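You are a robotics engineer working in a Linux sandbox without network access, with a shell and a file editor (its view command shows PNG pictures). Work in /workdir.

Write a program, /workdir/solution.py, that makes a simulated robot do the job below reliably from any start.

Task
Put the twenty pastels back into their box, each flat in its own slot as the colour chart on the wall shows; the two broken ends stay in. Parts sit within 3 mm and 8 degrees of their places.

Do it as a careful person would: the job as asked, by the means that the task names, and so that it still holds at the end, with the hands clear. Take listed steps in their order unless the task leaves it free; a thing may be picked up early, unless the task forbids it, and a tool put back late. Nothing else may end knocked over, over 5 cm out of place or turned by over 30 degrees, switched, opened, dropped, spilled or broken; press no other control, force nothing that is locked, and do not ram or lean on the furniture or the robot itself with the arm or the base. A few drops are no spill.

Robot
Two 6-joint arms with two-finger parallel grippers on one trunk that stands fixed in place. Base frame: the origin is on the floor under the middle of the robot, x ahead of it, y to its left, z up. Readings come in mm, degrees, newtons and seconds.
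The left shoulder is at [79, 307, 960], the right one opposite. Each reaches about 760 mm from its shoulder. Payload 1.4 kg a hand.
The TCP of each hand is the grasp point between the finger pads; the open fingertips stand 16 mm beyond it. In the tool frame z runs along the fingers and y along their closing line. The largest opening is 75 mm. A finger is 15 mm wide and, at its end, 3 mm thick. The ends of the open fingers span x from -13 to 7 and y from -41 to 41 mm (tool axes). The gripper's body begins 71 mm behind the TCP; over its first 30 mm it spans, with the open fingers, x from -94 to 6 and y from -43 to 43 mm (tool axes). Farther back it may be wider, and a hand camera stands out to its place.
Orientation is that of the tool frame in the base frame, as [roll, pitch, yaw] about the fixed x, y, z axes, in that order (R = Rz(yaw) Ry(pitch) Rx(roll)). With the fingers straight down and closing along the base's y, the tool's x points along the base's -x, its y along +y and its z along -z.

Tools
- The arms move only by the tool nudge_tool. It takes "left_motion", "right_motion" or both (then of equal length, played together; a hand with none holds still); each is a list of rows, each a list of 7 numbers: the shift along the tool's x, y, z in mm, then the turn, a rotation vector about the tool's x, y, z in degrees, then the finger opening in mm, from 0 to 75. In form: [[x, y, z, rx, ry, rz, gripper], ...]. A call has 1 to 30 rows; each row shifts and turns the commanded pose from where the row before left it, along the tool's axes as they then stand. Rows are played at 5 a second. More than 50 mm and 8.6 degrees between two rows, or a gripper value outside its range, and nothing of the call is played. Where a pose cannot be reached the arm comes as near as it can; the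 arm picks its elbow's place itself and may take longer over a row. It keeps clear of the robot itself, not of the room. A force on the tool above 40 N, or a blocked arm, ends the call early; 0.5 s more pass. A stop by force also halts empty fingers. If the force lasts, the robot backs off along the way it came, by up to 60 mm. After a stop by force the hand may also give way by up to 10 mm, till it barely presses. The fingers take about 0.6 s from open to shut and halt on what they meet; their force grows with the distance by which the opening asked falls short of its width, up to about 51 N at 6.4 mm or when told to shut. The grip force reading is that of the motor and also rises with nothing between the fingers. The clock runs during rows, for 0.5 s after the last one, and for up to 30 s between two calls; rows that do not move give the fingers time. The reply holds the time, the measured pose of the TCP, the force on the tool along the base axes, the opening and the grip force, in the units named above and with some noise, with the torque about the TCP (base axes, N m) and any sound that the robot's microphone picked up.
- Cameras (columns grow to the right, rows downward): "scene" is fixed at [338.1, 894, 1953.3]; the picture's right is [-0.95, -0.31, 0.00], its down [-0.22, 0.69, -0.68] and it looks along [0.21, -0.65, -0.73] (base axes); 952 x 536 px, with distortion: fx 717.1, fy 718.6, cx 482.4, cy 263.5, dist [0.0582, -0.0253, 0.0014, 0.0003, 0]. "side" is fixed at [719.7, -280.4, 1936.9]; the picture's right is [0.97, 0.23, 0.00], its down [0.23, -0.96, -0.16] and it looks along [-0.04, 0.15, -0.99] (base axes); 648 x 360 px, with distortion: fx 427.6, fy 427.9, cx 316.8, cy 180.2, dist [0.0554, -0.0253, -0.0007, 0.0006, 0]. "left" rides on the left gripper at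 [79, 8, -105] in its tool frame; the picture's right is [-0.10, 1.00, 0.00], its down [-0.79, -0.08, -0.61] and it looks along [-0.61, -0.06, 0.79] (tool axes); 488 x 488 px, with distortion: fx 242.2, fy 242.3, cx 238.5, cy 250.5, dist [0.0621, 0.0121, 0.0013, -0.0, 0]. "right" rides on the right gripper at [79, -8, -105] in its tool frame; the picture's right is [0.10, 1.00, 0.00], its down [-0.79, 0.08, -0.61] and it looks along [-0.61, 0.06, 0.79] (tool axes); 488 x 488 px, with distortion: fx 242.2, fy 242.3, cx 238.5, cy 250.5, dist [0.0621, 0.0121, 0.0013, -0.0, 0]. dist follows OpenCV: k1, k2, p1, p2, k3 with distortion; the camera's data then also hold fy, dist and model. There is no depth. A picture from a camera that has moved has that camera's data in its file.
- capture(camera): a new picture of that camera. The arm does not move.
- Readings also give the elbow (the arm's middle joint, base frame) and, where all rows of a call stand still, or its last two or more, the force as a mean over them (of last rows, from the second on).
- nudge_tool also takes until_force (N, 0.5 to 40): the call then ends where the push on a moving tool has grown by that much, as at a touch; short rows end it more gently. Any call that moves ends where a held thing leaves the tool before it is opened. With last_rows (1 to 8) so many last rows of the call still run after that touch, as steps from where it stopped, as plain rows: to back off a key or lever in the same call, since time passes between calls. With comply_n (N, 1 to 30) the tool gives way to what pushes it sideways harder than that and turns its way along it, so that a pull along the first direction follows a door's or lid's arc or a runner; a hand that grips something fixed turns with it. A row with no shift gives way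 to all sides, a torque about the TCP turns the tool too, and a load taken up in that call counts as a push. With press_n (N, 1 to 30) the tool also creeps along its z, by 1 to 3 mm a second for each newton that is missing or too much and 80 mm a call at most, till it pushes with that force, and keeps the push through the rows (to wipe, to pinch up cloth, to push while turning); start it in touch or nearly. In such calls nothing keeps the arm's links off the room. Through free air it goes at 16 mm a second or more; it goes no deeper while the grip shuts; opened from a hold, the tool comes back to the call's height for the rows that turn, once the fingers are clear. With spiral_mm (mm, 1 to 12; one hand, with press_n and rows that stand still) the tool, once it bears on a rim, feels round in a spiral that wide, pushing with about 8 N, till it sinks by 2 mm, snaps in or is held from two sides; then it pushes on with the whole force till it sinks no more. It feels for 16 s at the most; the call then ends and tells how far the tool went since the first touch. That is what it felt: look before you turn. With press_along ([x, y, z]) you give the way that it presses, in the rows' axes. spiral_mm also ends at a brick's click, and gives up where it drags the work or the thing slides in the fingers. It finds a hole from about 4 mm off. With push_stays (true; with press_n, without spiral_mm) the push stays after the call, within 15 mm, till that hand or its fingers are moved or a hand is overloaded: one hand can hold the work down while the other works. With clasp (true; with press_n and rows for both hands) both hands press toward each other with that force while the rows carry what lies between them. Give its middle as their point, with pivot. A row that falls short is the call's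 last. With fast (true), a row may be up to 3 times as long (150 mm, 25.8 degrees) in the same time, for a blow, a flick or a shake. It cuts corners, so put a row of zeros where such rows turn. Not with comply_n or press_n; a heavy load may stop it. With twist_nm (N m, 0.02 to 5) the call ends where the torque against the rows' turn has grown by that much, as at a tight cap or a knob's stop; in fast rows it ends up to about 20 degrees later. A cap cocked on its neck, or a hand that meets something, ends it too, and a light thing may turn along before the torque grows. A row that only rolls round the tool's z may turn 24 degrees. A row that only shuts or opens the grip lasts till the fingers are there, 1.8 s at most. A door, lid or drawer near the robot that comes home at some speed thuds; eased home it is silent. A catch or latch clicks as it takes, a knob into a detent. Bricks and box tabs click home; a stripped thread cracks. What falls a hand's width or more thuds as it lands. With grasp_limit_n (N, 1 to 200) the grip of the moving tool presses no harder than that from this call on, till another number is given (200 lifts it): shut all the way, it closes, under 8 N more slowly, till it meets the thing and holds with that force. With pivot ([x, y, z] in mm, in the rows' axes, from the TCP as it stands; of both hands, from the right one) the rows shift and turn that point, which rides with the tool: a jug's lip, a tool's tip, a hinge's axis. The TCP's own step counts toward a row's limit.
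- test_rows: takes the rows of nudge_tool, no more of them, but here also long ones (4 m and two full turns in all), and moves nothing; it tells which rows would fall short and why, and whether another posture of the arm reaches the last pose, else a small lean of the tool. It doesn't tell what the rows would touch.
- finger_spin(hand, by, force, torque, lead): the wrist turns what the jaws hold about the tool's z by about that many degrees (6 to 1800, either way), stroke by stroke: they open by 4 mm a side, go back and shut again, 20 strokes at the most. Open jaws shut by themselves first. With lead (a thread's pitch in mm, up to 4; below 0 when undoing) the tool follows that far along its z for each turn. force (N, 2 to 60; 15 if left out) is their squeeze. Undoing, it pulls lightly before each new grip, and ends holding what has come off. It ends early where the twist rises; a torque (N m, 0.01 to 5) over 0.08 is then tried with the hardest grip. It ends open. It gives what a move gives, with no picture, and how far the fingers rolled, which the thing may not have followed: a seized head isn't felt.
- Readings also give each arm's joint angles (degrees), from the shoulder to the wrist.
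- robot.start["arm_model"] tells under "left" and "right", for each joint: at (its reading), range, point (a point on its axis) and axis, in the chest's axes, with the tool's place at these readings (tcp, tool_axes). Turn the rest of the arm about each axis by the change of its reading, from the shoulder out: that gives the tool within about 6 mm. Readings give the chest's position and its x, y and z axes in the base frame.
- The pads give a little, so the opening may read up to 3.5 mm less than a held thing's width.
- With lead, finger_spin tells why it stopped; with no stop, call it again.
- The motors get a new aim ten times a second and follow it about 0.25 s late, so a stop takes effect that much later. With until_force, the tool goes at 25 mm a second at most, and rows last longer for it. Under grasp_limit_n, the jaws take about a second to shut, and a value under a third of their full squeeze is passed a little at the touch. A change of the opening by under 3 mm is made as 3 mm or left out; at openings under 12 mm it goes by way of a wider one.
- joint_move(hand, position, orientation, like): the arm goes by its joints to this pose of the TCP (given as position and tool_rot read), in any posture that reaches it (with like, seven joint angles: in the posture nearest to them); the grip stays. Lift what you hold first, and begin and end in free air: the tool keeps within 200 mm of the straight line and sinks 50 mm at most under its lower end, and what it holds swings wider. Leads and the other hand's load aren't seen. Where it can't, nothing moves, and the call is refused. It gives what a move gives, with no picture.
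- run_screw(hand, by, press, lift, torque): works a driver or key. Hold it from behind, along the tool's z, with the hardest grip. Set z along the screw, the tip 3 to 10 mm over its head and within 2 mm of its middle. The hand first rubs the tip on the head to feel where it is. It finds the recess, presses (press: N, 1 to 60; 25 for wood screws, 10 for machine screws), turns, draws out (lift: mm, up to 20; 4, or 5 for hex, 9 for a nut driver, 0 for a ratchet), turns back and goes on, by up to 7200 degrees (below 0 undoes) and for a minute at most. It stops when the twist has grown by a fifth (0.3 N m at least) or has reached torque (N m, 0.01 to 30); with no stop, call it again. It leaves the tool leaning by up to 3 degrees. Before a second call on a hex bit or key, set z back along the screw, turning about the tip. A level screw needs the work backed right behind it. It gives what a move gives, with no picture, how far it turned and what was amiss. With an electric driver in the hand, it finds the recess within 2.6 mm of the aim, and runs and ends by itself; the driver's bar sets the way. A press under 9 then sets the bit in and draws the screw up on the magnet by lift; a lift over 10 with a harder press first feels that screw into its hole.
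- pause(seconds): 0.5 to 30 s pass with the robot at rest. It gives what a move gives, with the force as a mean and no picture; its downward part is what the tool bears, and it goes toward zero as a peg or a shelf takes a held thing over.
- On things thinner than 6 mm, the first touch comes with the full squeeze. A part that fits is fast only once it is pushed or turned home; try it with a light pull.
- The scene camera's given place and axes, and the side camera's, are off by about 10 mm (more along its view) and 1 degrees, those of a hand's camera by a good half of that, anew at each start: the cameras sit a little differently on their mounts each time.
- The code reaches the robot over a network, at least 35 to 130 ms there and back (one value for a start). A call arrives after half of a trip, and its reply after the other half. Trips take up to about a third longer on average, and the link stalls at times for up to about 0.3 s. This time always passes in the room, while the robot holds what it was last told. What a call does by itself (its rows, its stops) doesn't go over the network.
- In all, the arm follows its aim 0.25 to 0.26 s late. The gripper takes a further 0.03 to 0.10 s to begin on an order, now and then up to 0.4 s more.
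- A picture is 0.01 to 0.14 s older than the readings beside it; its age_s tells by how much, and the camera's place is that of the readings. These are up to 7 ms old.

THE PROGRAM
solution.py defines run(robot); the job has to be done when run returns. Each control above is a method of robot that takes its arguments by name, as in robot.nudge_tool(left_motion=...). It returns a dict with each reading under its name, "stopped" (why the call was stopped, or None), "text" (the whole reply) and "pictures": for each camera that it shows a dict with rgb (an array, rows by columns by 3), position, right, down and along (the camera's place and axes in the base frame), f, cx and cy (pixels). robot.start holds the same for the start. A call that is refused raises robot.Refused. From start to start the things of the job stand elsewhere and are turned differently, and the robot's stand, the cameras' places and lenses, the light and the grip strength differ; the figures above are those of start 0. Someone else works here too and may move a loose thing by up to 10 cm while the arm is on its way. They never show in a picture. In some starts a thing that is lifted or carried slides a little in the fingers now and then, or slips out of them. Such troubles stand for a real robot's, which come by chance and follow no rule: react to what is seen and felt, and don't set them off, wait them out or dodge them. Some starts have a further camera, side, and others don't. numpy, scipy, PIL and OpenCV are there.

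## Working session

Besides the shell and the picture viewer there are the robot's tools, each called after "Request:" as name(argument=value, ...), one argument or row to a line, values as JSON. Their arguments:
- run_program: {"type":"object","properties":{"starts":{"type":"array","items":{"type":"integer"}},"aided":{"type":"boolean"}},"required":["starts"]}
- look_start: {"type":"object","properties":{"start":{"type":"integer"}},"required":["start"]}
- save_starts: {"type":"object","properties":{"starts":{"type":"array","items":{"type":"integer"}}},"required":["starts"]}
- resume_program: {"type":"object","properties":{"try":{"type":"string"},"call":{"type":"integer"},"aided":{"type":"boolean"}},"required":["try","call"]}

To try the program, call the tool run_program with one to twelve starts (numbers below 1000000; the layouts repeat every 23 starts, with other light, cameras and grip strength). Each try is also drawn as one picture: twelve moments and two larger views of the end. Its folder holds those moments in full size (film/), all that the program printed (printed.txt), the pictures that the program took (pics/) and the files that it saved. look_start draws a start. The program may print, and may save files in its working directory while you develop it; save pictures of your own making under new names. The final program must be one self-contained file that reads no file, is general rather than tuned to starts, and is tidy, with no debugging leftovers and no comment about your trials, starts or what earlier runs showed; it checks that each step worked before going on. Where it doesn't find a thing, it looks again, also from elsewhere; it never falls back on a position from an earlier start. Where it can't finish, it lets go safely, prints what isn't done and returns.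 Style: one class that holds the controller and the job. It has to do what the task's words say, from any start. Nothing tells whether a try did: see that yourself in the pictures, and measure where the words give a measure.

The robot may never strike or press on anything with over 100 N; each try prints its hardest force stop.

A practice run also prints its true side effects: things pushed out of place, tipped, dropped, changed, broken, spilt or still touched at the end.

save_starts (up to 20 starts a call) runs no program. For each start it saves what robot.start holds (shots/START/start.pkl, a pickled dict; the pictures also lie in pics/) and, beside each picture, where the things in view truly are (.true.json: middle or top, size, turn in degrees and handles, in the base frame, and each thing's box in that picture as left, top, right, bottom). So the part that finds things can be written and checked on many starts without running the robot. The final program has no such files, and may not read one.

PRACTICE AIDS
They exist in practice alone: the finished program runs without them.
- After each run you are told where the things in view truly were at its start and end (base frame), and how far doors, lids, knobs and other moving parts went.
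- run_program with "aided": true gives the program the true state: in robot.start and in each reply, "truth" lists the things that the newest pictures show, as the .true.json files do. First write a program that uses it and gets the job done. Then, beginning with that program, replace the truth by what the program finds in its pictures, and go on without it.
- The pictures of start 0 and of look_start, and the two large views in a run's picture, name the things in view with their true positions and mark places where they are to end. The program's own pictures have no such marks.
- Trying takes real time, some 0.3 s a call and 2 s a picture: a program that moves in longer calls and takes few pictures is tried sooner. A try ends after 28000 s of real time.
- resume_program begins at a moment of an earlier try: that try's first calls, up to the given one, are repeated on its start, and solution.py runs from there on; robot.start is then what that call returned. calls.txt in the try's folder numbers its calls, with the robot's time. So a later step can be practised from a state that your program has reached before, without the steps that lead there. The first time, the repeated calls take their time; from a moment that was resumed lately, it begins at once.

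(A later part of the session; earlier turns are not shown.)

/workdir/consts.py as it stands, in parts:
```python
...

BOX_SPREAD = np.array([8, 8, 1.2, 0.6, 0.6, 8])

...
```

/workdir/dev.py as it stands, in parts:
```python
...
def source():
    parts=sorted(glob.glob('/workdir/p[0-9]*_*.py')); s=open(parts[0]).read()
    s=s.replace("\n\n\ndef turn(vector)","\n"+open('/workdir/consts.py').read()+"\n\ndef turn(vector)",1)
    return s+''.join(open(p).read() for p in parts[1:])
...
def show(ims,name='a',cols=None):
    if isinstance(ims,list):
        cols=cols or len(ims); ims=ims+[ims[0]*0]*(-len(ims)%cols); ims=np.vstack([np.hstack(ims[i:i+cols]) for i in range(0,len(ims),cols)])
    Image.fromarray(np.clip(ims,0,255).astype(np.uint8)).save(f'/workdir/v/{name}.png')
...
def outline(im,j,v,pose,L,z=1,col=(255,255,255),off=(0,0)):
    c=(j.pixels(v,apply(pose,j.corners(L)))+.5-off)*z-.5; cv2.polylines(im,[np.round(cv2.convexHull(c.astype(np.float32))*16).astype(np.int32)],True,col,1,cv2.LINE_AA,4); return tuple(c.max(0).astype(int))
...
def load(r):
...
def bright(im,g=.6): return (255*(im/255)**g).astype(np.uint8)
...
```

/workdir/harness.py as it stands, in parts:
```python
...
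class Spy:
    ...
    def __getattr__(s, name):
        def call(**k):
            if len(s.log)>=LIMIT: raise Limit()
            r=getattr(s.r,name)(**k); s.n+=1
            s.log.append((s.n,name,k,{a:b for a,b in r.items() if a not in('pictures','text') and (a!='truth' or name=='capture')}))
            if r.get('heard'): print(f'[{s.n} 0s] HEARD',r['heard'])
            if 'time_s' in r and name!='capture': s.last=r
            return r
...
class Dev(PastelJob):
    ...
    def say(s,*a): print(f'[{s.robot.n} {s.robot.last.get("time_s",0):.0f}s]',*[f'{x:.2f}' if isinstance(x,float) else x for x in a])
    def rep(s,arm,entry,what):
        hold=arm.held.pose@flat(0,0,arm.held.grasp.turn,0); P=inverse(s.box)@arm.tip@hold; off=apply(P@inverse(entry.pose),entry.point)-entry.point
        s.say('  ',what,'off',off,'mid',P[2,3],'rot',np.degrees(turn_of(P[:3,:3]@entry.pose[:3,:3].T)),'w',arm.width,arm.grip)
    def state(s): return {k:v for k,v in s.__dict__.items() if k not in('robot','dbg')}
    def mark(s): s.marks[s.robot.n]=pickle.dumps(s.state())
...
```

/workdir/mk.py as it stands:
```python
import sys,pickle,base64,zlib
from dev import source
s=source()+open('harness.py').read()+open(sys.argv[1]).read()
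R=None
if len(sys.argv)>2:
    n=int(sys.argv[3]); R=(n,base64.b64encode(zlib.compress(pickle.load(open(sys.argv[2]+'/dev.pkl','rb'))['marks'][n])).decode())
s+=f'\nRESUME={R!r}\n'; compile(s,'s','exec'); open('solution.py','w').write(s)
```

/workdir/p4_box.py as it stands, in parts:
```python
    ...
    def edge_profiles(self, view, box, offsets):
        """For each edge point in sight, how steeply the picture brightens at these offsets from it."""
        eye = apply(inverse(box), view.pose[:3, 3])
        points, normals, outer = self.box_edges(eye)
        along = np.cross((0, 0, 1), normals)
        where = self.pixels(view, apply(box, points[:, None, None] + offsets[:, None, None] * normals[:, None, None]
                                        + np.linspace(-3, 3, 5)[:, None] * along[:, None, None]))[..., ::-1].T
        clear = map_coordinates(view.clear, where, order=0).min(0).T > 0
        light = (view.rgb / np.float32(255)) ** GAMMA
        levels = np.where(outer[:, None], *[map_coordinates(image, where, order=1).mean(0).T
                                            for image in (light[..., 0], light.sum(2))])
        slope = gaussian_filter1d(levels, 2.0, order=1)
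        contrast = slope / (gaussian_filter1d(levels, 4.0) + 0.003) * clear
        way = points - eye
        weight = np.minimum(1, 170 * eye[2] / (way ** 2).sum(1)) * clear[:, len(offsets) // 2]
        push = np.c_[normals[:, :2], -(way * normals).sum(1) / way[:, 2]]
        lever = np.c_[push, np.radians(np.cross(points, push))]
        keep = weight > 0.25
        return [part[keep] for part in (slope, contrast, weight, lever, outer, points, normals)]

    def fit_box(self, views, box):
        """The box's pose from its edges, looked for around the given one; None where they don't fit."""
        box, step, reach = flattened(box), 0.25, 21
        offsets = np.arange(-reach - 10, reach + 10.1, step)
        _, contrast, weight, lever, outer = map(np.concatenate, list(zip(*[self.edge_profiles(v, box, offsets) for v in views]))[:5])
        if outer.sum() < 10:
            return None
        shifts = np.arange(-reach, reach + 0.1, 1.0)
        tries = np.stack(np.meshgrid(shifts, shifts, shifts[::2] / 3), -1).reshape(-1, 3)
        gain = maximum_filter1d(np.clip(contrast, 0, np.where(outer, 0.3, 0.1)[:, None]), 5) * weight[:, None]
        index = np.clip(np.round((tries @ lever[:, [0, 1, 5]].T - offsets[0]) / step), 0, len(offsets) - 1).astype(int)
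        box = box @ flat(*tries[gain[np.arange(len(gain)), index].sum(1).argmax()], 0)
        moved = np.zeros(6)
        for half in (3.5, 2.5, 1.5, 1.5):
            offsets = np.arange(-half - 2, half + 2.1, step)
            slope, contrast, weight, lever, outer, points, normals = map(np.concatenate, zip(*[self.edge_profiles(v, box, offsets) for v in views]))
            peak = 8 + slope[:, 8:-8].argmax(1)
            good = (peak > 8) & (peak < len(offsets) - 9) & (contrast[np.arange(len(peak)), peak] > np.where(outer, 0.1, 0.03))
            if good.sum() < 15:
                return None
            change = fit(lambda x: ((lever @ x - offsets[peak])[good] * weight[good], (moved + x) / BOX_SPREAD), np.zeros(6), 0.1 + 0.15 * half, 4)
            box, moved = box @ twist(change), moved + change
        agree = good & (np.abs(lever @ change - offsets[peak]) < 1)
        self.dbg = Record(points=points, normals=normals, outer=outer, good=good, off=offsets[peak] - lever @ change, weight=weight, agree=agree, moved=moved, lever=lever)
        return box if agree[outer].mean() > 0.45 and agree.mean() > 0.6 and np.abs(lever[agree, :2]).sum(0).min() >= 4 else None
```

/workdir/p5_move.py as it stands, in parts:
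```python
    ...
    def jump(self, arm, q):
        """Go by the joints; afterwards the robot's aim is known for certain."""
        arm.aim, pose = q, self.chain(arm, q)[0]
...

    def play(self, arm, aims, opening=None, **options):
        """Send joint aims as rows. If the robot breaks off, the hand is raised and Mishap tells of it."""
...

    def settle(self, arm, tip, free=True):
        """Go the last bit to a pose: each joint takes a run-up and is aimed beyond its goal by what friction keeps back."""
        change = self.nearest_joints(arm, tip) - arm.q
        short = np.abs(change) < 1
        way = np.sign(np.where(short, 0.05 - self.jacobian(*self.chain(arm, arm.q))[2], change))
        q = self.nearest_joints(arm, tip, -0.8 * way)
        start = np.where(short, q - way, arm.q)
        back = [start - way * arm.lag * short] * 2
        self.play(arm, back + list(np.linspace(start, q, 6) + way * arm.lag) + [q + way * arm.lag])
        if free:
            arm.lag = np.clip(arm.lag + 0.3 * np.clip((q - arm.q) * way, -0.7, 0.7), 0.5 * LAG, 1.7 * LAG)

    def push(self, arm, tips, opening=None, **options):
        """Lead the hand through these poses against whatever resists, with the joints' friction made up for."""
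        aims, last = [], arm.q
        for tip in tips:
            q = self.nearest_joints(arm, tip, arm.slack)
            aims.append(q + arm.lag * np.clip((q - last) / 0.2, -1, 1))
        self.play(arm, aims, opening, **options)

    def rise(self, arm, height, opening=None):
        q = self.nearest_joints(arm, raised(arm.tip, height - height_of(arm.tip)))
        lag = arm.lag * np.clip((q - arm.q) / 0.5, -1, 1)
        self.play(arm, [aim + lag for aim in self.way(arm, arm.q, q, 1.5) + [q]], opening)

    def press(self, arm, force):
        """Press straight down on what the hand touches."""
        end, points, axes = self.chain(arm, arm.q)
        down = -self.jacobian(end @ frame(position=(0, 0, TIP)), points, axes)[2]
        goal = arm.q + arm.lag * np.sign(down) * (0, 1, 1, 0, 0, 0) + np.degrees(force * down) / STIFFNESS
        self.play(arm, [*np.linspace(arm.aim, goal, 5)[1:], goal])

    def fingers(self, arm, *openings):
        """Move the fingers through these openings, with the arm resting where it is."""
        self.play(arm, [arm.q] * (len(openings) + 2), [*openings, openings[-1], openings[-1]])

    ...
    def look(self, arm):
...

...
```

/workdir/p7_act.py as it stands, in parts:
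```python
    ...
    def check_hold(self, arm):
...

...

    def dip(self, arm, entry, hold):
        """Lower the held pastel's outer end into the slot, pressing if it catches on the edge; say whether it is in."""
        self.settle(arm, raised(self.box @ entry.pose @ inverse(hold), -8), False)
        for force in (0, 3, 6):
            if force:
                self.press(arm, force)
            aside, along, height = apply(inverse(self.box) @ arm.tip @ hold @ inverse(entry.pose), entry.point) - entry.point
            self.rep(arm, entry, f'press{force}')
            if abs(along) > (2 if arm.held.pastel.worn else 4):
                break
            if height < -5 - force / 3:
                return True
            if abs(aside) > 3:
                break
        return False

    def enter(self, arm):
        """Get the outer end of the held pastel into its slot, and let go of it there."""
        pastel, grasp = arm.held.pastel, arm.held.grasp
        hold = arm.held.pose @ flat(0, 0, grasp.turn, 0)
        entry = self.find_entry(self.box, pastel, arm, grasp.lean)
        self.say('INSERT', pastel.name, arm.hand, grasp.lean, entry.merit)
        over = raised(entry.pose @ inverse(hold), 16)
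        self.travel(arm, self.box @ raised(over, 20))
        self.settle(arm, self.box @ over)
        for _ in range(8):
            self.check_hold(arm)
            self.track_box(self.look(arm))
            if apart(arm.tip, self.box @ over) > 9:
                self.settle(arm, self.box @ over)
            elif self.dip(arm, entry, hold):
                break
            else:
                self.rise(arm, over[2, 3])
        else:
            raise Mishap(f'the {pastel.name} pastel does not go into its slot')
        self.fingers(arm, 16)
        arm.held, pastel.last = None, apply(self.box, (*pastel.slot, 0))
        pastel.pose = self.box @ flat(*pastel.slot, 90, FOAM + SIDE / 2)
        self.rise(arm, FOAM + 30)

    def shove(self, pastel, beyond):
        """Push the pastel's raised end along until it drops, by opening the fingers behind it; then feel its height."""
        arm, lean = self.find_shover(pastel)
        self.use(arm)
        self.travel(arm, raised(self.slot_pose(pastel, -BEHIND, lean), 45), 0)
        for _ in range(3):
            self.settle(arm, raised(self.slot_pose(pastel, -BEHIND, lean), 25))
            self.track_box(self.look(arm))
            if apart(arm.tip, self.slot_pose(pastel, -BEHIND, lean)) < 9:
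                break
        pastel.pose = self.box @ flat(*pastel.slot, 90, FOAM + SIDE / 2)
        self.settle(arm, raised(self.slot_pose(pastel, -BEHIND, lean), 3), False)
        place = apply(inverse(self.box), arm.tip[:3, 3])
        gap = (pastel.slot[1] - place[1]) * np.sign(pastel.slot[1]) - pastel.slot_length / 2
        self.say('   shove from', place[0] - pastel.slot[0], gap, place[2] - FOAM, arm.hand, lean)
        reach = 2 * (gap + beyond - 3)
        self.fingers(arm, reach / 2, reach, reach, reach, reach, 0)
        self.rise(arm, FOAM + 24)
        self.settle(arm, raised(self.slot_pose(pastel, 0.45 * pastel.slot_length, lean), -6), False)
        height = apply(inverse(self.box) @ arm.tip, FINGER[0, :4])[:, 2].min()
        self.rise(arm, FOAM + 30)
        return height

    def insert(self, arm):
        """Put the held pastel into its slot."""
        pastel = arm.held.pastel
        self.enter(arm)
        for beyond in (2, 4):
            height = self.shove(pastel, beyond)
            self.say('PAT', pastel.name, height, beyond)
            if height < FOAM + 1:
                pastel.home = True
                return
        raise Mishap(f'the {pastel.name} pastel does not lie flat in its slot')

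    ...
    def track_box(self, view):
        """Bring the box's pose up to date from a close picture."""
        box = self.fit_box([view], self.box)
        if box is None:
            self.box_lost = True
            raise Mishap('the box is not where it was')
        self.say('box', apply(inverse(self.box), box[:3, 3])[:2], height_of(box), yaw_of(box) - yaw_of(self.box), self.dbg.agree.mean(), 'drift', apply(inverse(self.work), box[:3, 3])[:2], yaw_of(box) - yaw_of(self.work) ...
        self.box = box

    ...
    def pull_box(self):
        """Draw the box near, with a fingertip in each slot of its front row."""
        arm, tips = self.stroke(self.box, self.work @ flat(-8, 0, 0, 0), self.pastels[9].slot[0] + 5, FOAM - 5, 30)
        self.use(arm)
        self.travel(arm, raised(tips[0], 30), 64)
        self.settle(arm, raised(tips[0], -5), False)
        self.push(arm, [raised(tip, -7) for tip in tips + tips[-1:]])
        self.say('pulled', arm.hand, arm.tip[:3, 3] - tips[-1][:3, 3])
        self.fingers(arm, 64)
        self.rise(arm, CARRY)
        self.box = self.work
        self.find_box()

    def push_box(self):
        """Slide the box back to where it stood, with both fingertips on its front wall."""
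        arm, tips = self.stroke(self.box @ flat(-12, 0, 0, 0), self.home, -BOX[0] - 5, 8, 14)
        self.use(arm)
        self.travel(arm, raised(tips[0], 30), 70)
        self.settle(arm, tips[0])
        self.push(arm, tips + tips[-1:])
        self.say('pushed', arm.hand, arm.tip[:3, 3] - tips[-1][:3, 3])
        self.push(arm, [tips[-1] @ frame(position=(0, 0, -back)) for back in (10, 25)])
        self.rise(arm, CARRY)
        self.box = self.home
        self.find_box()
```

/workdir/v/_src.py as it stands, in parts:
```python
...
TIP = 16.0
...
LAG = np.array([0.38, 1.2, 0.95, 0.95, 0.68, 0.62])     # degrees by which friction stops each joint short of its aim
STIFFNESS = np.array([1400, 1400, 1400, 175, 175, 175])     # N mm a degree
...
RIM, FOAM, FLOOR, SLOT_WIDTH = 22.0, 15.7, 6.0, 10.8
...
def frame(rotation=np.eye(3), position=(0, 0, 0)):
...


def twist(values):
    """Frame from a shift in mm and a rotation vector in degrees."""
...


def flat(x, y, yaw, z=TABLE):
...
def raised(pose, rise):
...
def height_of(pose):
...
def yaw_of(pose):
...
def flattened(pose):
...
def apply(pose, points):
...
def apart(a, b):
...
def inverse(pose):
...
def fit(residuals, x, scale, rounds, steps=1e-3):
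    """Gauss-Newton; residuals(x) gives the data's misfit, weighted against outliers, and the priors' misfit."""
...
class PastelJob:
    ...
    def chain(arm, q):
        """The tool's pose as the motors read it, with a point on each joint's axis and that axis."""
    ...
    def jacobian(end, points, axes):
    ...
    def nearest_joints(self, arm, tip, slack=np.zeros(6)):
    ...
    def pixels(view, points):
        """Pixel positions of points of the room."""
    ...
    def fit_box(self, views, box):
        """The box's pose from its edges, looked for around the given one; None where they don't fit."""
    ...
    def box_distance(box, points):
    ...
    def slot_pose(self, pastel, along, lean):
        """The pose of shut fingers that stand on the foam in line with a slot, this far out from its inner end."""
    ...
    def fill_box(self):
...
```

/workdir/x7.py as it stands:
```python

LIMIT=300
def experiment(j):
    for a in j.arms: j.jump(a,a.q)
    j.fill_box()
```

```bash
cd /workdir && python3 - <<'E'
s=open('p5_move.py').read()
a=s.index('    def settle('); b=s.index('    def rise(')
s=s[:a]+'''    def settle(self, arm, tip, free=True):
        """Go the last bit to a pose: each joint takes a run-up and is aimed beyond its goal by what friction keeps back."""
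        change = self.nearest_joints(arm, tip) - arm.q
        short = np.abs(change) < 1
        way = np.sign(np.where(short, 0.05 - self.jacobian(*self.chain(arm, arm.q))[2], change))
        q = self.nearest_joints(arm, tip, -0.8 * way)
        start = np.where(short, q - way, arm.q)
        back = [start - way * arm.lag * short] * 2
        parts = np.minimum(np.linspace(0, 1, 6)[:, None] * (2.5, 1, 1, 1, 2.5, 2.5), 1)
        self.play(arm, back + list(start + parts * (q - start) + way * arm.lag) + [q + way * arm.lag])
        if free:
            arm.lag = np.clip(arm.lag + 0.2 * np.clip((q - arm.q) * way, -0.6, 0.6), 0.5 * LAG, 1.7 * LAG)

    def push(self, arm, tips, force=0.0):
        """Lead the hand through these poses, with the joints' friction made up for; at the last it presses down."""
        aims, last, way = [], arm.q, np.zeros(6)
        for tip in tips:
            q = self.nearest_joints(arm, tip, arm.slack)
            way, last = np.clip(way + (q - last) / 0.2, -1, 1), q
            aims.append(q + arm.lag * way)
        end, points, axes = self.chain(arm, last)
        down = -self.jacobian(end @ frame(position=(0, 0, TIP)), points, axes)[2]
        self.play(arm, aims + [aims[-1] + part * np.degrees(force * down) / STIFFNESS for part in (0.5, 1)])

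'''+s[b:]
a=s.index('    def press('); b=s.index('    def fingers(')
s=s[:a]+s[b:]
open('p5_move.py','w').write(s)

s=open('p7_act.py').read()
a=s.index('    def dip('); b=s.index('    def enter(')
s=s[:a]+'''    def dip(self, arm, entry, hold):
        """Lower the held pastel's outer end onto its slot and, if it is well in line, press it in; say whether it went in."""
        self.settle(arm, raised(self.box @ entry.pose @ inverse(hold), -2.5), False)
        aside, along, height = apply(inverse(self.box) @ arm.tip @ hold @ inverse(entry.pose), entry.point) - entry.point
        self.rep(arm, entry, 'dip')
        if abs(aside) > 1.3 or abs(along) > (2 if arm.held.pastel.worn else 3.5):
            return False
        self.push(arm, [raised(arm.tip, part * min(-9 - height, -2)) for part in (0.3, 0.6, 1)], 3)
        self.rep(arm, entry, 'press')
        return apply(inverse(self.box) @ arm.tip, hold[:3, 3])[2] < FOAM + 0.6

'''+s[b:]
s=s.replace('''        for _ in range(8):
            self.check_hold(arm)
            self.track_box(self.look(arm))
            if apart(arm.tip, self.box @ over) > 9:''','''        for _ in range(12):
            self.check_hold(arm)
            self.track_box(self.look(arm))
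            if apart(arm.tip, self.box @ over) > 7:''')
s=s.replace('''        self.rise(arm, FOAM + 24)
        self.settle(arm, raised(self.slot_pose(pastel, 0.45 * pastel.slot_length, lean), -6), False)
''','''        middle = self.slot_pose(pastel, 0.45 * pastel.slot_length, lean)
        self.push(arm, [raised(arm.tip, 10), raised(arm.tip, 20), raised(middle, 23)])
        self.settle(arm, raised(middle, -5), False)
''')
s=s.replace("self.push(arm, [raised(tip, -7) for tip in tips + tips[-1:]])","self.push(arm, [raised(tip, -7) for tip in tips])")
s=s.replace("self.push(arm, tips + tips[-1:])","self.push(arm, tips)")
s=s.replace("self.say('PAT', pastel.name, height, beyond)","self.say('PAT', pastel.name, height, beyond, self.true(pastel, True))")
s=s.replace("self.say('   shove from', place[0] - pastel.slot[0], gap, place[2] - FOAM, arm.hand, lean)","self.say('   shove from', place[0] - pastel.slot[0], gap, place[2] - FOAM, arm.hand, lean, self.true(pastel))")
open('p7_act.py','w').write(s)

s=open('harness.py').read()
s=s.replace("'w',arm.width,arm.grip)","'w',arm.width,arm.grip,s.true(arm.held.pastel,what=='press'))")
s=s.replace("    def state(s)","""    def true(s,pastel,fresh=False):
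        if 'truth' not in s.robot.start: return ''
        if fresh and pastel.index not in (10,11,12,13): s.look(s.busy)
        T=s.robot.truth; return ''.join(f"T z={t['centre'][2]:.0f} tilt={t['tilt']}" for t in T or [] if t['name']==pastel.name+' pastel')
    def state(s)""")
s=s.replace("            if r.get('heard')","            s.truth=r.get('truth')\n            if r.get('heard')")
open('harness.py','w').write(s)
open('x7.py','w').write('''
LIMIT=300
def experiment(j):
    for a in j.arms: j.jump(a,a.q); j.play(a,[a.q],grasp_limit_n=200)
    j.fill_box()
''')
E
cat > pr.sh <<'E'
#!/bin/bash
grep -v "settle" runs/$1*/printed.txt | grep -v "^\.\.\." | sed -e 's/ rot .* w / w /' -e 's/ [0-9]*s\]/]/' | cut -c1-110
E
chmod +x pr.sh; python3 mk.py x7.py runs/015_start114 155 && echo ok
```

```text
ok
```

Request:
resume_program(
  try="015_start114",
  call=155,
  aided=true,
)

```text
start 114: the program ran to its end; ended at 724 s after 300 calls; force stops 0; side effects: pastel box was pushed out of place; picture: runs/019_start114/film.png
truly, at the start (base frame, mm): black pastel middle [379.0, 201.0, 765.0], turned -102.0 degrees; dark grey pastel middle [484.0, 81.0, 765.0], turned -103.0 degrees; umber pastel middle [367.0, 370.0, 765.0], turned -119.0 degrees; navy blue pastel middle [539.0, 206.0, 765.0], turned -88.0 degrees; royal blue pastel middle [536.0, -217.0, 765.0], turned -106.0 degrees; sky blue pastel middle [531.0, 60.0, 765.0], turned 59.0 degrees; dark green pastel middle [429.0, 314.0, 765.0], turned 23.0 degrees; teal pastel middle [457.0, -151.0, 765.0], turned 179.0 degrees; light green pastel middle [380.0, -204.0, 765.0], turned 35.0 degrees; yellow pastel middle [357.0, 279.0, 765.0], turned 42.0 degrees; dark brown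 pastel middle [380.0, -89.0, 765.0], turned -74.0 degrees; sienna pastel middle [548.0, -288.0, 765.0], turned -48.0 degrees; violet pastel middle [536.0, -3.0, 765.0], turned 130.0 degrees; magenta pastel middle [456.0, 359.0, 765.0], turned -2.0 degrees; red pastel middle [416.0, -1.0, 765.0], turned 18.0 degrees; dark orange pastel middle [466.0, 159.0, 765.0], turned 88.0 degrees
truly, at the end (base frame, mm): black pastel middle [379.0, 201.0, 765.0], turned -102.0 degrees; dark grey pastel middle [348.0, 54.0, 771.0], turned 96.0 degrees; umber pastel middle [367.0, 58.0, 771.0], turned 95.0 degrees; navy blue pastel middle [387.0, 63.0, 780.0], turned 96.0 degrees; royal blue pastel middle [536.0, -217.0, 765.0], turned -106.0 degrees; sky blue pastel middle [426.0, 63.0, 771.0], turned -84.0 degrees; dark green pastel middle [445.0, 65.0, 771.0], turned -84.0 degrees; teal pastel middle [457.0, -151.0, 765.0], turned 179.0 degrees; light green pastel middle [380.0, -204.0, 765.0], turned 35.0 degrees; yellow pastel middle [503.0, 72.0, 771.0], turned -84.0 degrees; dark brown pastel middle [380.0, -89.0, 765.0], turned -74.0 degrees; sienna pastel middle [548.0, -288.0, 765.0], turned -48.0 degrees; violet pastel middle [448.0, -210.0, 765.0], turned 31.0 degrees; magenta pastel middle [456.0, 359.0, 765.0], turned -2.0 degrees; red pastel middle [441.0, 228.0, 765.0], turned -118.0 degrees; dark orange pastel middle [466.0, 159.0, 765.0], turned 88.0 degrees

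[443 704s] PAT navy blue 20.45 2 T z=780 tilt=0
[447 709s] box [0.17 0.39] -0.58 -0.01 0.94 drift [2.82 -1.60] 2.36
[448 712s]    shove from 1.28 15.48 4.03 left 0 T z=780 tilt=0
[453 720s] PAT navy blue 20.11 4 T z=780 tilt=0
[453 720s] MISHAP the navy blue pastel does not lie flat in its slot
[453 720s] FERRY navy blue left 180 0 0 [389.18 56.14 780.14] [464.00 300.00]
call limit
......................................................................................................................................................
......................................................................................................................................................
......................................................................................................................................................
......................................................................................................................................................
......................................................................................................................................................
......................................................................................................................................................
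......................................................................................................................................................
......................................................................................................................................................
......................................................................................................................................................
......................................................................................................................................................
......................................................................................................................................................
......................................................................................................................................................
......................................................................................................................................................
......................................................................................................................................................
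```

```bash
cd /workdir; ./pr.sh 019
```

```text
[168] grip 9.50 13.30
[169] INSERT sky blue left 0 8
[173] box [-0.76 -0.65] -0.84 -0.20 0.98 drift [4.13 -5.05] 2.28
[174]    dip off [-0.04 0.39 -1.54] mid 23.47 w 9.50 13.10 T z=783 tilt=9
[176]    press off [-0.11 0.32 -7.99] mid 17.08 w 9.60 13.50 T z=778 tilt=7
[178] box [2.38 1.58] 0.16 0.20 0.97 drift [6.44 -3.37] 2.49
[180] box [-1.63 -1.92] -0.21 -0.19 0.96 drift [4.90 -5.36] 2.29
[181]    dip off [-1.86 -0.95 -1.98] mid 23.18 w 9.50 13.00 T z=784 tilt=7
[183] box [1.15 1.63] -0.22 0.09 0.96 drift [5.99 -3.69] 2.39
[184]    dip off [-2.33 0.12 -2.80] mid 22.14 w 9.50 12.80 T z=783 tilt=7
[186] box [0.15 0.03] -0.04 0.12 0.98 drift [6.14 -3.65] 2.50
[187]    dip off [-1.68 1.87 -2.53] mid 22.41 w 9.50 13.20 T z=783 tilt=7
[189] box [-0.25 0.19] 0.05 -0.09 0.97 drift [5.88 -3.47] 2.41
[190]    dip off [-1.85 1.52 -3.23] mid 21.65 w 9.50 13.00 T z=783 tilt=6
[192] box [0.25 -0.22] -0.02 0.15 0.98 drift [6.14 -3.68] 2.57
[193]    dip off [-1.79 0.45 -3.27] mid 21.76 w 9.50 12.90 T z=783 tilt=7
[195] box [-0.52 -0.15] 0.04 -0.04 0.97 drift [5.63 -3.85] 2.53
[196]    dip off [-1.32 0.02 -2.38] mid 22.68 w 9.50 13.20 T z=784 tilt=7
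[198] box [0.36 -0.36] -0.03 -0.15 0.97 drift [6.01 -4.20] 2.38
[199]    dip off [-0.74 0.92 -1.72] mid 23.26 w 9.50 13.60 T z=784 tilt=7
[201]    press off [-1.15 2.25 -9.52] mid 15.41 w 9.50 13.00 T z=777 tilt=8
[207] box [-0.72 -1.22] -0.58 -0.00 0.95 drift [5.35 -5.44] 2.38
[208]    shove from 1.37 16.02 4.98 left 0 T z=776 tilt=10
[213] PAT sky blue 15.10 2 T z=771 tilt=0
[218] grip 9.10 32.70
[219] INSERT dark grey left 0 8
[223] box [-1.52 0.85] -0.72 -0.09 0.95 drift [3.79 -4.66] 2.28
[224]    dip off [-0.64 1.41 -2.07] mid 22.73 w 9.10 33.00 T z=783 tilt=9
[226]    press off [-0.40 1.79 -7.81] mid 17.06 w 9.10 32.90 T z=778 tilt=8
[228] box [1.76 0.57] 0.00 0.17 0.95 drift [5.53 -4.02] 2.45
[229]    dip off [-2.48 3.11 -3.57] mid 21.22 w 9.10 33.60 T z=782 tilt=8
[231] box [0.18 -0.30] 0.09 -0.17 0.94 drift [5.73 -4.32] 2.29
[233] box [-1.60 -0.50] -0.63 -0.02 0.96 drift [4.15 -4.89] 2.26
[234]    dip off [-0.49 2.25 -2.58] mid 22.43 w 9.10 32.50 T z=783 tilt=8
[236]    press off [-0.36 2.75 -8.02] mid 16.95 w 9.10 33.10 T z=778 tilt=8
[238] box [0.15 -0.40] -0.28 -0.02 0.96 drift [4.31 -5.29] 2.24
[239]    dip off [-1.24 0.54 -3.33] mid 21.61 w 9.10 33.00 T z=783 tilt=8
[241]    press off [-1.23 0.93 -8.17] mid 16.73 w 9.10 32.90 T z=778 tilt=8
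[243] box [2.30 2.51] -0.03 0.42 0.96 drift [6.51 -2.68] 2.66
[244]    dip off [-1.79 0.42 -4.29] mid 20.79 w 9.10 32.80 T z=782 tilt=8
[246] box [-1.72 0.11] -0.41 0.01 0.96 drift [4.78 -2.66] 2.68
[247]    dip off [-0.63 1.18 -2.69] mid 22.31 w 9.10 32.90 T z=783 tilt=8
[249]    press off [-0.46 1.60 -8.04] mid 16.91 w 9.10 33.10 T z=778 tilt=8
[251] box [-0.00 -0.39] -0.18 0.14 0.92 drift [4.79 -3.04] 2.82
[252]    dip off [-0.80 1.00 -2.09] mid 23.01 w 9.10 33.20 T z=784 tilt=8
[254]    press off [-1.61 2.04 -9.65] mid 15.46 w 9.10 33.60 T z=777 tilt=8
[260] box [-1.55 -1.25] -0.69 -0.30 0.93 drift [3.31 -4.37] 2.51
[261]    shove from 1.35 14.61 4.12 left 0 T z=776 tilt=10
[266] PAT dark grey 15.27 2 T z=771 tilt=0
[271] grip 9.10 33.60
[272] INSERT umber left 0 8
[277] box [-1.15 0.52] -0.62 0.02 0.95 drift [2.14 -3.91] 2.53
[278]    dip off [-0.10 0.19 -1.23] mid 23.91 w 9.10 33.30 T z=784 tilt=10
[280]    press off [-0.29 0.62 -6.67] mid 18.43 w 9.10 33.50 T z=779 tilt=9
[282] box [0.26 -1.02] -0.25 -0.22 0.96 drift [2.45 -4.92] 2.31
[283]    dip off [-2.13 2.39 -1.30] mid 23.81 w 9.10 33.70 T z=784 tilt=9
[285] box [1.88 2.13] -0.23 0.30 0.97 drift [4.24 -2.72] 2.61
[287] box [-1.29 -1.73] -0.23 -0.06 0.93 drift [3.03 -4.50] 2.55
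[288]    dip off [-1.64 0.69 -1.41] mid 23.55 w 9.10 33.10 T z=784 tilt=9
[290] box [1.44 1.89] -0.18 0.13 0.95 drift [4.39 -2.55] 2.68
[291]    dip off [-1.13 1.13 -3.74] mid 21.17 w 9.10 33.30 T z=782 tilt=8
[293]    press off [-1.87 1.90 -9.17] mid 15.70 w 9.10 33.70 T z=776 tilt=9
[299] box [-0.87 -1.51] -0.67 -0.16 0.94 drift [3.59 -4.10] 2.52
[300]    shove from 1.65 16.46 4.52 left 0 T z=776 tilt=10
[305] PAT umber 15.23 2 T z=771 tilt=0
[310] grip 8.90 31.20
[311] INSERT dark green left 0 8
[315] box [-1.53 0.93] -0.47 -0.31 0.95 drift [2.02 -3.24] 2.22
[316]    dip off [-1.59 0.49 -0.82] mid 24.26 w 8.90 31.50 T z=784 tilt=9
[318] box [1.63 0.87] -0.04 0.03 0.96 drift [3.62 -2.31] 2.25
[319]    dip off [0.07 -0.42 -0.17] mid 25.01 w 8.90 31.60 T z=786 tilt=10
[321]    press off [0.68 -0.72 -7.43] mid 17.80 w 8.90 31.90 T z=779 tilt=10
[323] box [0.90 0.91] 0.10 0.29 0.96 drift [4.48 -1.36] 2.54
[324]    dip off [-0.26 -1.27 -0.46] mid 24.72 w 8.90 31.10 T z=785 tilt=9
[326]    press off [0.10 -1.45 -8.03] mid 17.21 w 8.90 31.60 T z=778 tilt=9
[328] box [-0.42 -0.64] 0.08 -0.10 0.98 drift [4.09 -2.01] 2.43
[329]    dip off [-1.88 0.10 -2.65] mid 22.52 w 8.90 31.20 T z=783 tilt=8
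[331] box [0.63 1.09] -0.09 -0.02 0.99 drift [4.68 -0.90] 2.41
[332]    dip off [-1.07 -0.99 -2.78] mid 22.46 w 8.90 31.60 T z=783 tilt=8
[334]    press off [-1.87 0.13 -9.82] mid 15.42 w 8.90 31.60 T z=776 tilt=9
[340] box [-1.72 -1.97] -0.90 -0.11 0.95 drift [3.04 -2.94] 2.30
[341]    shove from -0.14 14.33 2.95 left 0 T z=776 tilt=10
[346] PAT dark green 15.70 2 T z=771 tilt=0
[351] grip 8.90 32.40
[352] INSERT yellow left 0 8
[356] box [-0.91 0.51] -0.24 0.17 0.89 drift [2.12 -2.47] 2.47
[357]    dip off [0.89 -1.29 -0.24] mid 25.02 w 8.90 32.50 T z=785 tilt=10
[359]    press off [0.79 -0.61 -9.01] mid 16.22 w 8.90 33.20 T z=776 tilt=10
[365] box [0.73 0.07] -0.50 0.10 0.93 drift [2.84 -2.37] 2.58
[366]    shove from 3.84 16.52 7.09 left 12 T z=776 tilt=10
[371] PAT yellow 15.00 2 T z=771 tilt=0
[376] grip 9.10 32.90
[377] INSERT navy blue left 0 8
[382] box [-0.76 0.22] -0.53 -0.14 0.92 drift [2.07 -2.18] 2.44
[383]    dip off [-1.06 -0.38 -2.10] mid 23.00 w 9.10 33.00 T z=783 tilt=10
[385]    press off [-0.62 0.23 -7.41] mid 17.79 w 9.10 32.60 T z=778 tilt=9
[387] box [2.36 2.03] -0.25 0.35 0.89 drift [4.35 -0.06] 2.78
[389] box [-1.67 -2.23] -0.29 -0.33 0.92 drift [2.79 -2.37] 2.45
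[390]    dip off [-0.59 0.04 -1.92] mid 23.06 w 9.10 33.10 T z=784 tilt=8
[392]    press off [-0.58 0.77 -7.97] mid 17.07 w 9.10 33.30 T z=778 tilt=8
[394] box [1.80 1.80] -0.12 0.14 0.94 drift [4.51 -0.50] 2.59
[395]    dip off [-1.76 2.17 -1.84] mid 23.13 w 9.10 33.40 T z=784 tilt=8
[397] box [-0.19 0.04] -0.19 0.16 0.86 drift [4.32 -0.47] 2.75
[398]    dip off [-3.13 1.97 -1.90] mid 23.06 w 9.10 32.80 T z=784 tilt=7
[400] box [-0.21 -0.21] -0.14 -0.18 0.89 drift [4.12 -0.69] 2.57
[401]    dip off [0.03 1.71 -2.04] mid 22.85 w 9.10 32.50 T z=784 tilt=7
[403]    press off [0.68 2.01 -4.71] mid 20.24 w 9.10 32.20 T z=782 tilt=4
[405] box [1.05 1.06] -0.25 0.27 0.92 drift [5.12 0.41] 2.84
[406]    dip off [-0.08 0.90 -2.99] mid 21.99 w 9.10 32.50 T z=783 tilt=4
[408]    press off [-0.00 1.42 -5.03] mid 19.90 w 9.10 32.40 T z=782 tilt=3
[410] box [-1.04 -0.98] -0.18 -0.23 0.89 drift [4.13 -0.62] 2.61
[411]    dip off [-1.60 0.17 -4.32] mid 20.68 w 9.10 33.20 T z=783 tilt=3
[413] box [0.08 0.09] -0.21 0.06 0.88 drift [4.20 -0.53] 2.67
[414]    dip off [-0.04 0.90 -1.97] mid 23.01 w 9.10 32.30 T z=785 tilt=3
[416]    press off [0.16 2.04 -5.80] mid 19.05 w 9.10 33.30 T z=781 tilt=2
[418] box [0.56 0.48] -0.35 0.03 0.91 drift [4.74 -0.02] 2.70
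[419]    dip off [-0.07 0.84 -3.18] mid 21.81 w 9.10 32.80 T z=783 tilt=2
[421]    press off [-0.07 0.67 -6.99] mid 18.10 w 9.10 32.90 T z=780 tilt=0
[423] box [0.24 0.42] -0.20 0.12 0.89 drift [4.96 0.41] 2.82
[424]    dip off [-1.01 0.16 -2.50] mid 22.47 w 9.10 32.90 T z=785 tilt=1
[426]    press off [-1.14 0.65 -7.82] mid 17.11 w 9.10 33.10 T z=780 tilt=1
[428] box [-0.37 -0.51] -0.22 -0.07 0.91 drift [4.62 -0.12] 2.74
[429]    dip off [-0.88 0.13 -3.04] mid 22.07 w 9.10 33.10 T z=785 tilt=1
[431]    press off [-0.70 0.44 -8.82] mid 16.29 w 9.10 32.90 T z=779 tilt=2
[437] box [-2.04 -1.79] -0.48 -0.37 0.90 drift [2.67 -2.00] 2.38
[438]    shove from 1.10 16.36 3.08 left 0 T z=780 tilt=0
[443] PAT navy blue 20.45 2 T z=780 tilt=0
[447] box [0.17 0.39] -0.58 -0.01 0.94 drift [2.82 -1.60] 2.36
[448]    shove from 1.28 15.48 4.03 left 0 T z=780 tilt=0
[453] PAT navy blue 20.11 4 T z=780 tilt=0
[453] MISHAP the navy blue pastel does not lie flat in its slot
[453] FERRY navy blue left 180 0 0 [389.18 56.14 780.14] [464.00 300.00]
call limit
```

```bash
cd /workdir
cat > t67.py <<'E'
from dev import *
j,V,L=load(sys.argv[1]); ims=[]
for n,v in V.items():
    if not v.held or height_of(v.tip)>24 or j.box_distance(v.box,v.tip[:3,3])>0: continue
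    p=j.pastels[v.held[0]]
    for q,h in zip(j.pastels,v.homes): q.home=h
    b=j.fit_box([v],v.box)
    if b is None: print(n,'nofit'); continue
    P=inverse(b)@v.tip@v.held[1]; e=apply(P,[(s*p.size/2,0,-5) for s in(-1,1)]); e=e[np.argsort(e[:,2])]
    t=[t for t in v.truth if t['name']==p.name+' pastel']
    print(n,p.name,v.arm.hand,'yaw %.0f'%yaw_of(inverse(b)@v.tip),'low end',e[0]-(*p.slot,0),'high x %.2f'%(e[1,0]-p.slot[0]),t and (t[0]['centre'][2],t[0]['tilt']),'box moved',apply(inverse(v.box),b[:3,3]))
    if n in map(int,sys.argv[2:]):
        im=cv2.resize(bright(v.rgb,.55)[120:300,170:310],None,fx=3,fy=3,interpolation=cv2.INTER_CUBIC); im2=im.copy(); outline(im2,j,v,v.tip@v.held[1],p.size,3,off=(170,120)); ims+=[im2]
show(ims,cols=4)
E
python3 t67.py 019_start114 175 225 279 320 358 384 402 425
```

```text
176 sky blue left yaw 90 low end [ -0.42  21.99   7.55] high x -0.51 (778.0, 7) box moved [  0.02   0.45  -0.32]
201 sky blue left yaw 90 low end [  0.05  24.07   7.04] high x -0.06 (777.0, 8) box moved [ -1.66   0.22  -1.25]
226 dark grey left yaw 90 low end [ -1.00  23.35   8.18] high x -1.03 (778.0, 8) box moved [  0.23   0.69  -0.70]
236 dark grey left yaw 90 low end [ -0.98  23.79   7.93] high x -0.97 (778.0, 8) box moved [  0.21   1.02  -0.40]
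241 dark grey left yaw 90 low end [ -1.31  21.83   7.94] high x -1.21 (778.0, 8) box moved [ -0.21   1.52  -0.72]
249 dark grey left yaw 90 low end [  0.92  24.33   7.94] high x 0.97 (778.0, 8) box moved [ -2.00  -0.73  -0.72]
254 dark grey left yaw 90 low end [ -0.07  24.21   6.58] high x 0.26 (777.0, 8) box moved [ -2.33  -0.24  -0.83]
280 umber left yaw 90 low end [ -0.75  22.19   9.34] high x -0.85 (779.0, 9) box moved [ -0.04   0.12  -0.60]
293 umber left yaw 90 low end [ -0.07  24.62   7.26] high x 0.02 (776.0, 9) box moved [ -2.24  -1.07  -0.95]
321 dark green left yaw 90 low end [  1.62  22.22   8.96] high x 1.59 (779.0, 10) box moved [ -1.34  -0.23  -1.07]
326 dark green left yaw 90 low end [  2.09  22.74   8.52] high x 2.28 (778.0, 9) box moved [ -2.59  -1.15  -0.98]
334 dark green left yaw 90 low end [  0.07  24.54   6.63] high x 0.01 (776.0, 9) box moved [ -2.72  -1.38  -0.84]
359 yellow left yaw 90 low end [ -0.23  20.58   6.49] high x -0.54 (776.0, 10) box moved [  0.48   1.02  -0.32]
385 navy blue left yaw 90 low end [ -1.37  21.55   8.76] high x -1.50 (778.0, 9) box moved [  0.04   1.01  -0.59]
392 navy blue left yaw 90 low end [ -0.27  36.05   8.15] high x -0.43 (778.0, 8) box moved [ -0.76 -13.24  -0.84]
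403 navy blue left yaw 90 low end [  1.71  24.45  12.00] high x 1.76 (782.0, 4) box moved [ -1.70  -0.23  -1.23]
408 navy blue left yaw 90 low end [  1.85  39.02  11.27] high x 2.28 (782.0, 3) box moved [ -2.93 -15.50  -1.33]
416 navy blue left yaw 90 low end [  1.30  38.51  10.83] high x 1.61 (781.0, 2) box moved [ -1.98 -14.29  -1.07]
421 navy blue left yaw 90 low end [  2.15  38.18   9.18] high x 2.44 (780.0, 0) box moved [ -2.72 -15.48  -1.24]
426 navy blue left yaw 90 low end [  0.94  24.35   8.43] high x 1.20 (780.0, 1) box moved [ -2.69  -1.36  -0.96]
431 navy blue left yaw 90 low end [  0.99  23.16   7.67] high x 1.19 (779.0, 2) box moved [ -2.15  -0.67  -1.00]Traceback (most recent call last):
  File "/workdir/t67.py", line 14, in <module>
    show(ims,cols=4)
    ~~~~^^^^^^^^^^^^
  File "/workdir/dev.py", line 25, in show
    cols=cols or len(ims); ims=ims+[ims[0]*0]*(-len(ims)%cols); ims=np.vstack([np.hstack(ims[i:i+cols]) for i in range(0,len(ims),cols)])
                                    ~~~^^^
IndexError: list index out of range
```

View /workdir/v/a.png

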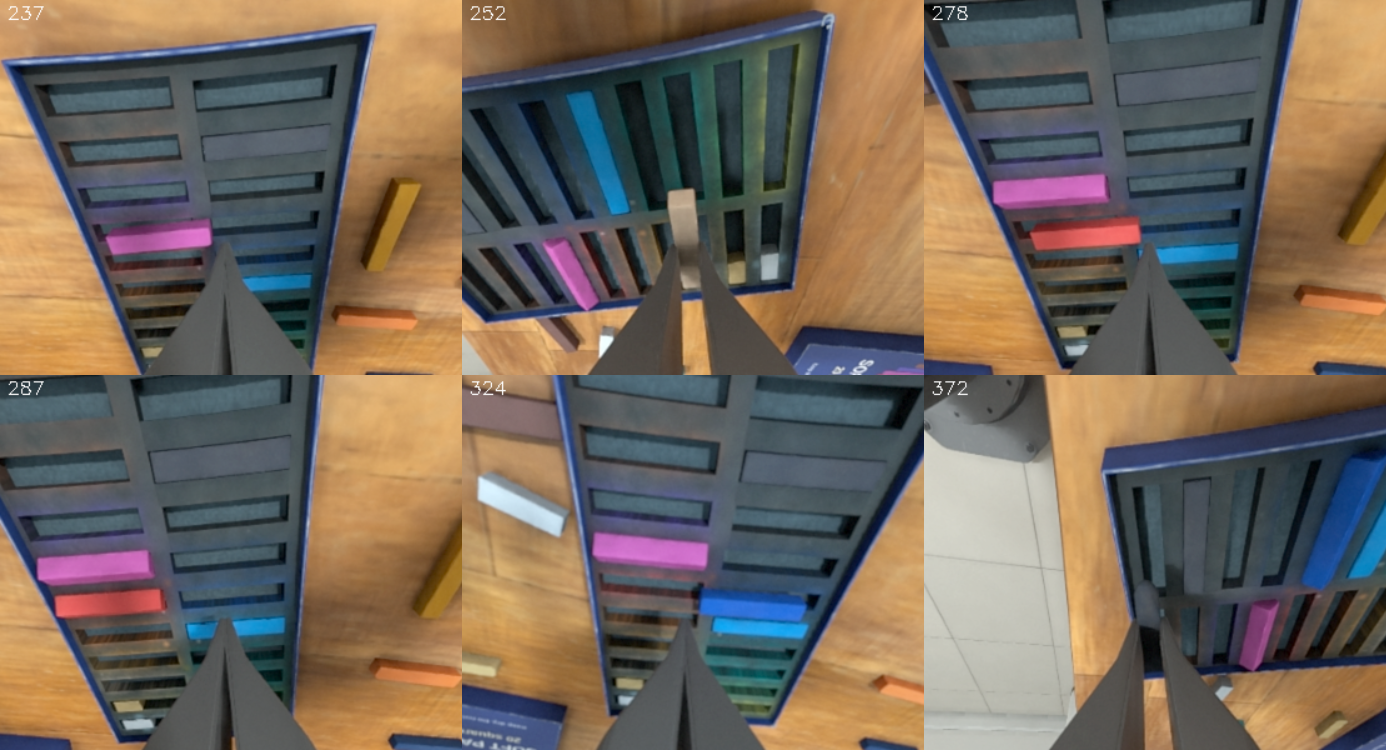

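```bash
cd /workdir && cat > t63.py <<'E'
from dev import *
ims=[]; cur=None
for a in sys.argv[1:]:
    run,n=a.split(':')
    if run!=cur: j,V,L=load(run); cur=run
    v=V[int(n)]
    for p,h in zip(j.pastels,v.homes): p.home=h
    b=j.fit_box([v],v.box); d=j.dbg
    print(a,b is not None and apply(inverse(v.box),b[:3,3]),d.agree.mean(),d.agree[d.outer].mean(),d.moved,np.abs(d.lever[d.agree,:2]).sum(0),np.abs(d.lever[:,:2]).sum(0))
    im=cv2.resize(bright(v.rgb),None,fx=1.1,fy=1.1)[:380]
    for p,a,g in zip(j.pixels(v,apply(v.box if b is None else b,d.points)),d.agree,d.good): cv2.circle(im,tuple(np.int32(p*1.1)),1,(0,255,0) if a else (255,255,0) if g else (255,0,0),-1)
    ims.append(im)
show(ims,cols=min(3,len(ims)))
E
python3 t63.py 019_start114:392 019_start114:408 019_start114:403
```

```text
019_start114:392 [ -0.76 -13.24  -0.84] 0.71 0.8085106382978723 [ -0.76  -0.24  -1.09  -0.09   0.07   0.25] [ 50.00  21.00] [ 65.00  35.00]
019_start114:408 [ -2.93 -15.50  -1.33] 0.7070707070707071 0.8541666666666666 [ -0.93  -0.51  -1.55  -0.11   0.10  -0.08] [ 49.00  21.00] [ 64.00  35.00]
019_start114:403 [ -1.70  -0.23  -1.23] 0.9134615384615384 0.9387755102040817 [ -0.70  -0.23  -1.38  -0.08   0.05   0.27] [ 64.00  31.00] [ 67.00  37.00]
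```

View /workdir/v/a.png

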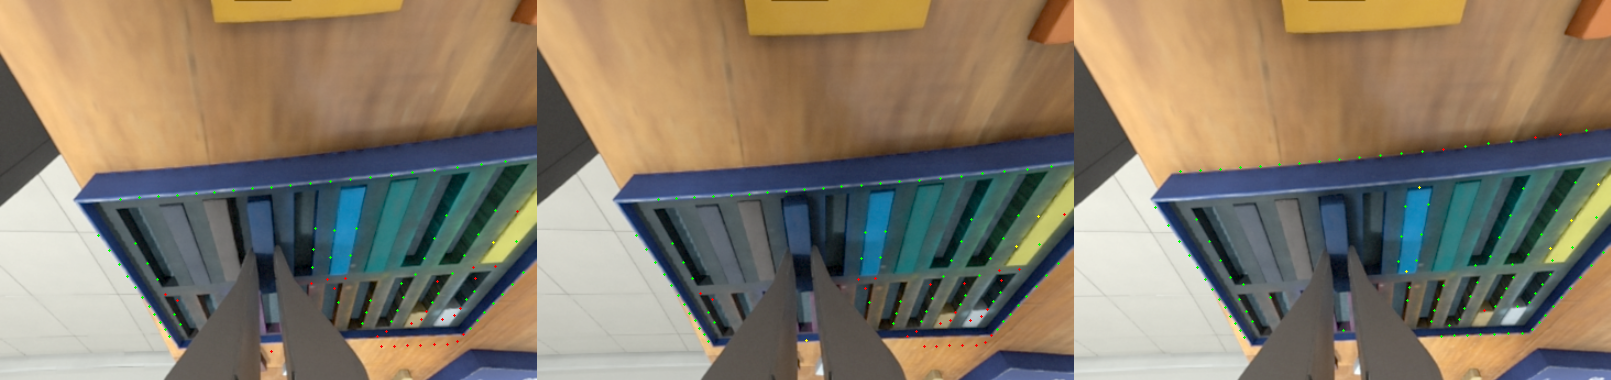

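```bash
cd /workdir && python3 - <<'E'
s=open('p4_box.py').read()
s=s.replace("contrast = slope / (gaussian_filter1d(levels, 4.0) + 0.003) * clear","floor = np.where(outer, 0.2 * np.percentile(light[..., 0], 80), 0.003)[:, None]\n        contrast = slope / (gaussian_filter1d(levels, 4.0) + floor) * clear")
s=s.replace("return [part[keep] for part in (slope, contrast, weight, lever, outer, points, normals)]","return [part[keep] for part in (slope, contrast, weight, lever, outer, points)]")
a=s.index('    def fit_box(')
s=s[:a]+'''    def all_profiles(self, views, box, offsets):
        return map(np.concatenate, zip(*[self.edge_profiles(view, box, offsets) for view in views]))

    def refine_box(self, views, box):
        """Fit the box's pose to the edges close by; with it comes the share of them that agree."""
        moved = np.zeros(6)
        for half in (3.5, 2.5, 1.5, 1.5):
            offsets = np.arange(-half - 2, half + 2.1, EDGE_STEP)
            slope, contrast, weight, lever, outer, points = self.all_profiles(views, box, offsets)
            peak = 8 + slope[:, 8:-8].argmax(1)
            good = (peak > 8) & (peak < len(offsets) - 9) & (contrast[np.arange(len(peak)), peak] > np.where(outer, 0.06, 0.03))
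            if good.sum() < 15 or outer.sum() < 8:
                return 0.0, box
            change = fit(lambda x: ((lever @ x - offsets[peak])[good] * weight[good], (moved + x) / BOX_SPREAD),
                         np.zeros(6), 0.1 + 0.15 * half, 4)
            box, moved = box @ twist(change), moved + change
        agree = good & (np.abs(lever @ change - offsets[peak]) < 1)
        shares = np.abs(lever[agree, :2]).sum(0) / (np.abs(lever[:, :2]).sum(0) + 2)
        self.dbg = Record(points=points, outer=outer, good=good, agree=agree, moved=moved, lever=lever)
        return (shares.sum() + agree[outer].mean()) / 3 * (shares.min() > 0.4), box

    def fit_box(self, views, box):
        """The box's pose from its edges, looked for around the given one; None where they don't fit."""
        box, offsets, shifts = flattened(box), np.arange(-31, 31.1, EDGE_STEP), np.arange(-21, 22)
        _, contrast, weight, lever, outer, points = self.all_profiles(views, box, offsets)
        tries = np.stack(np.meshgrid(shifts, shifts, shifts[::2] / 3), -1).reshape(-1, 3)
        gain = maximum_filter1d(np.clip(contrast, 0, np.where(outer, 0.3, 0.1)[:, None]), 5) * weight[:, None]
        index = np.clip(np.round((tries @ lever[:, [0, 1, 5]].T - offsets[0]) / EDGE_STEP), 0, len(offsets) - 1).astype(int)
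        best = tries[gain[np.arange(len(gain)), index].sum(1).argmax()]
        share, box = max((self.refine_box(views, start) for start in (box, box @ flat(*best, 0))), key=lambda found: found[0])
        self.share = share
        return box if share > 0.6 else None
'''
open('p4_box.py','w').write(s)
s=open('consts.py').read()
s=s.replace("BOX_SPREAD =","EDGE_STEP = 0.25\nBOX_SPREAD =")
open('consts.py','w').write(s)
s=open('p7_act.py').read()
s=s.replace("self.dbg.agree.mean()","self.share")
open('p7_act.py','w').write(s)
E
cat > t62.py <<'E'
from dev import *
for run in sys.argv[1:]:
    j,V,L=load(run); R=[]; bad=[]; t0=time.time()
    for n,v in V.items():
        if v.box is None or n<160 or j.box_distance(v.box,v.tip[:3,3])>5 or height_of(v.tip)>70: continue
        for p,h in zip(j.pastels,v.homes): p.home=h
        b=j.fit_box([v],v.box)
        if b is None: bad.append((n,float(round(j.share,2)))); continue
        w=[]
        for d in ((19.5,0),(-19.5,0),(0,14),(0,-14)): w.append(j.refine_box([v],flattened(b)@flat(*d,0,0))[0])
        R.append([n,*apply(inverse(v.box),b[:3,3]),j.share,max(w),j.share-max(w)])
    R=np.array(R); print(run,len(R),bad); print(' min ',R.min(0)[1:],' max ',R.max(0)[1:])
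E
python3 t62.py 019_start114 015_start112 015_start117
```

```text
019_start114 75 []
 min  [ -2.81  -2.38  -1.33   0.68   0.39   0.07]  max  [  2.40   3.23   1.00   0.93   0.76   0.45]
015_start112 59 []
 min  [ -5.09 -12.73  -2.11   0.65   0.00   0.01]  max  [ 16.42   7.47   1.95   0.97   0.72   0.97]
015_start117 52 [(411, 0.0), (432, 0.0), (563, 0.0), (566, 0.59)]
 min  [-13.82  -6.66  -1.17   0.64   0.00   0.16]  max  [ 14.55  11.16   3.45   0.96   0.75   0.96]
```

```bash
cd /workdir && python3 t63.py 015_start117:411 015_start117:432 015_start117:563
```

```text
015_start117:411 False 0.41605839416058393 0.4426229508196721 [  1.02   0.50   0.60   0.17   0.28  -0.67] [ 44.00  13.00] [ 90.00  47.00]
015_start117:432 False 0.6823529411764706 0.5384615384615384 [ -0.03   0.76   0.50   0.01   0.01   0.59] [ 48.00  10.00] [ 49.00  36.00]
015_start117:563 False 0.7966101694915254 0.4 [ -0.03  -0.54   0.34   0.17  -0.12   0.04] [ 38.00   9.00] [ 38.00  21.00]
```

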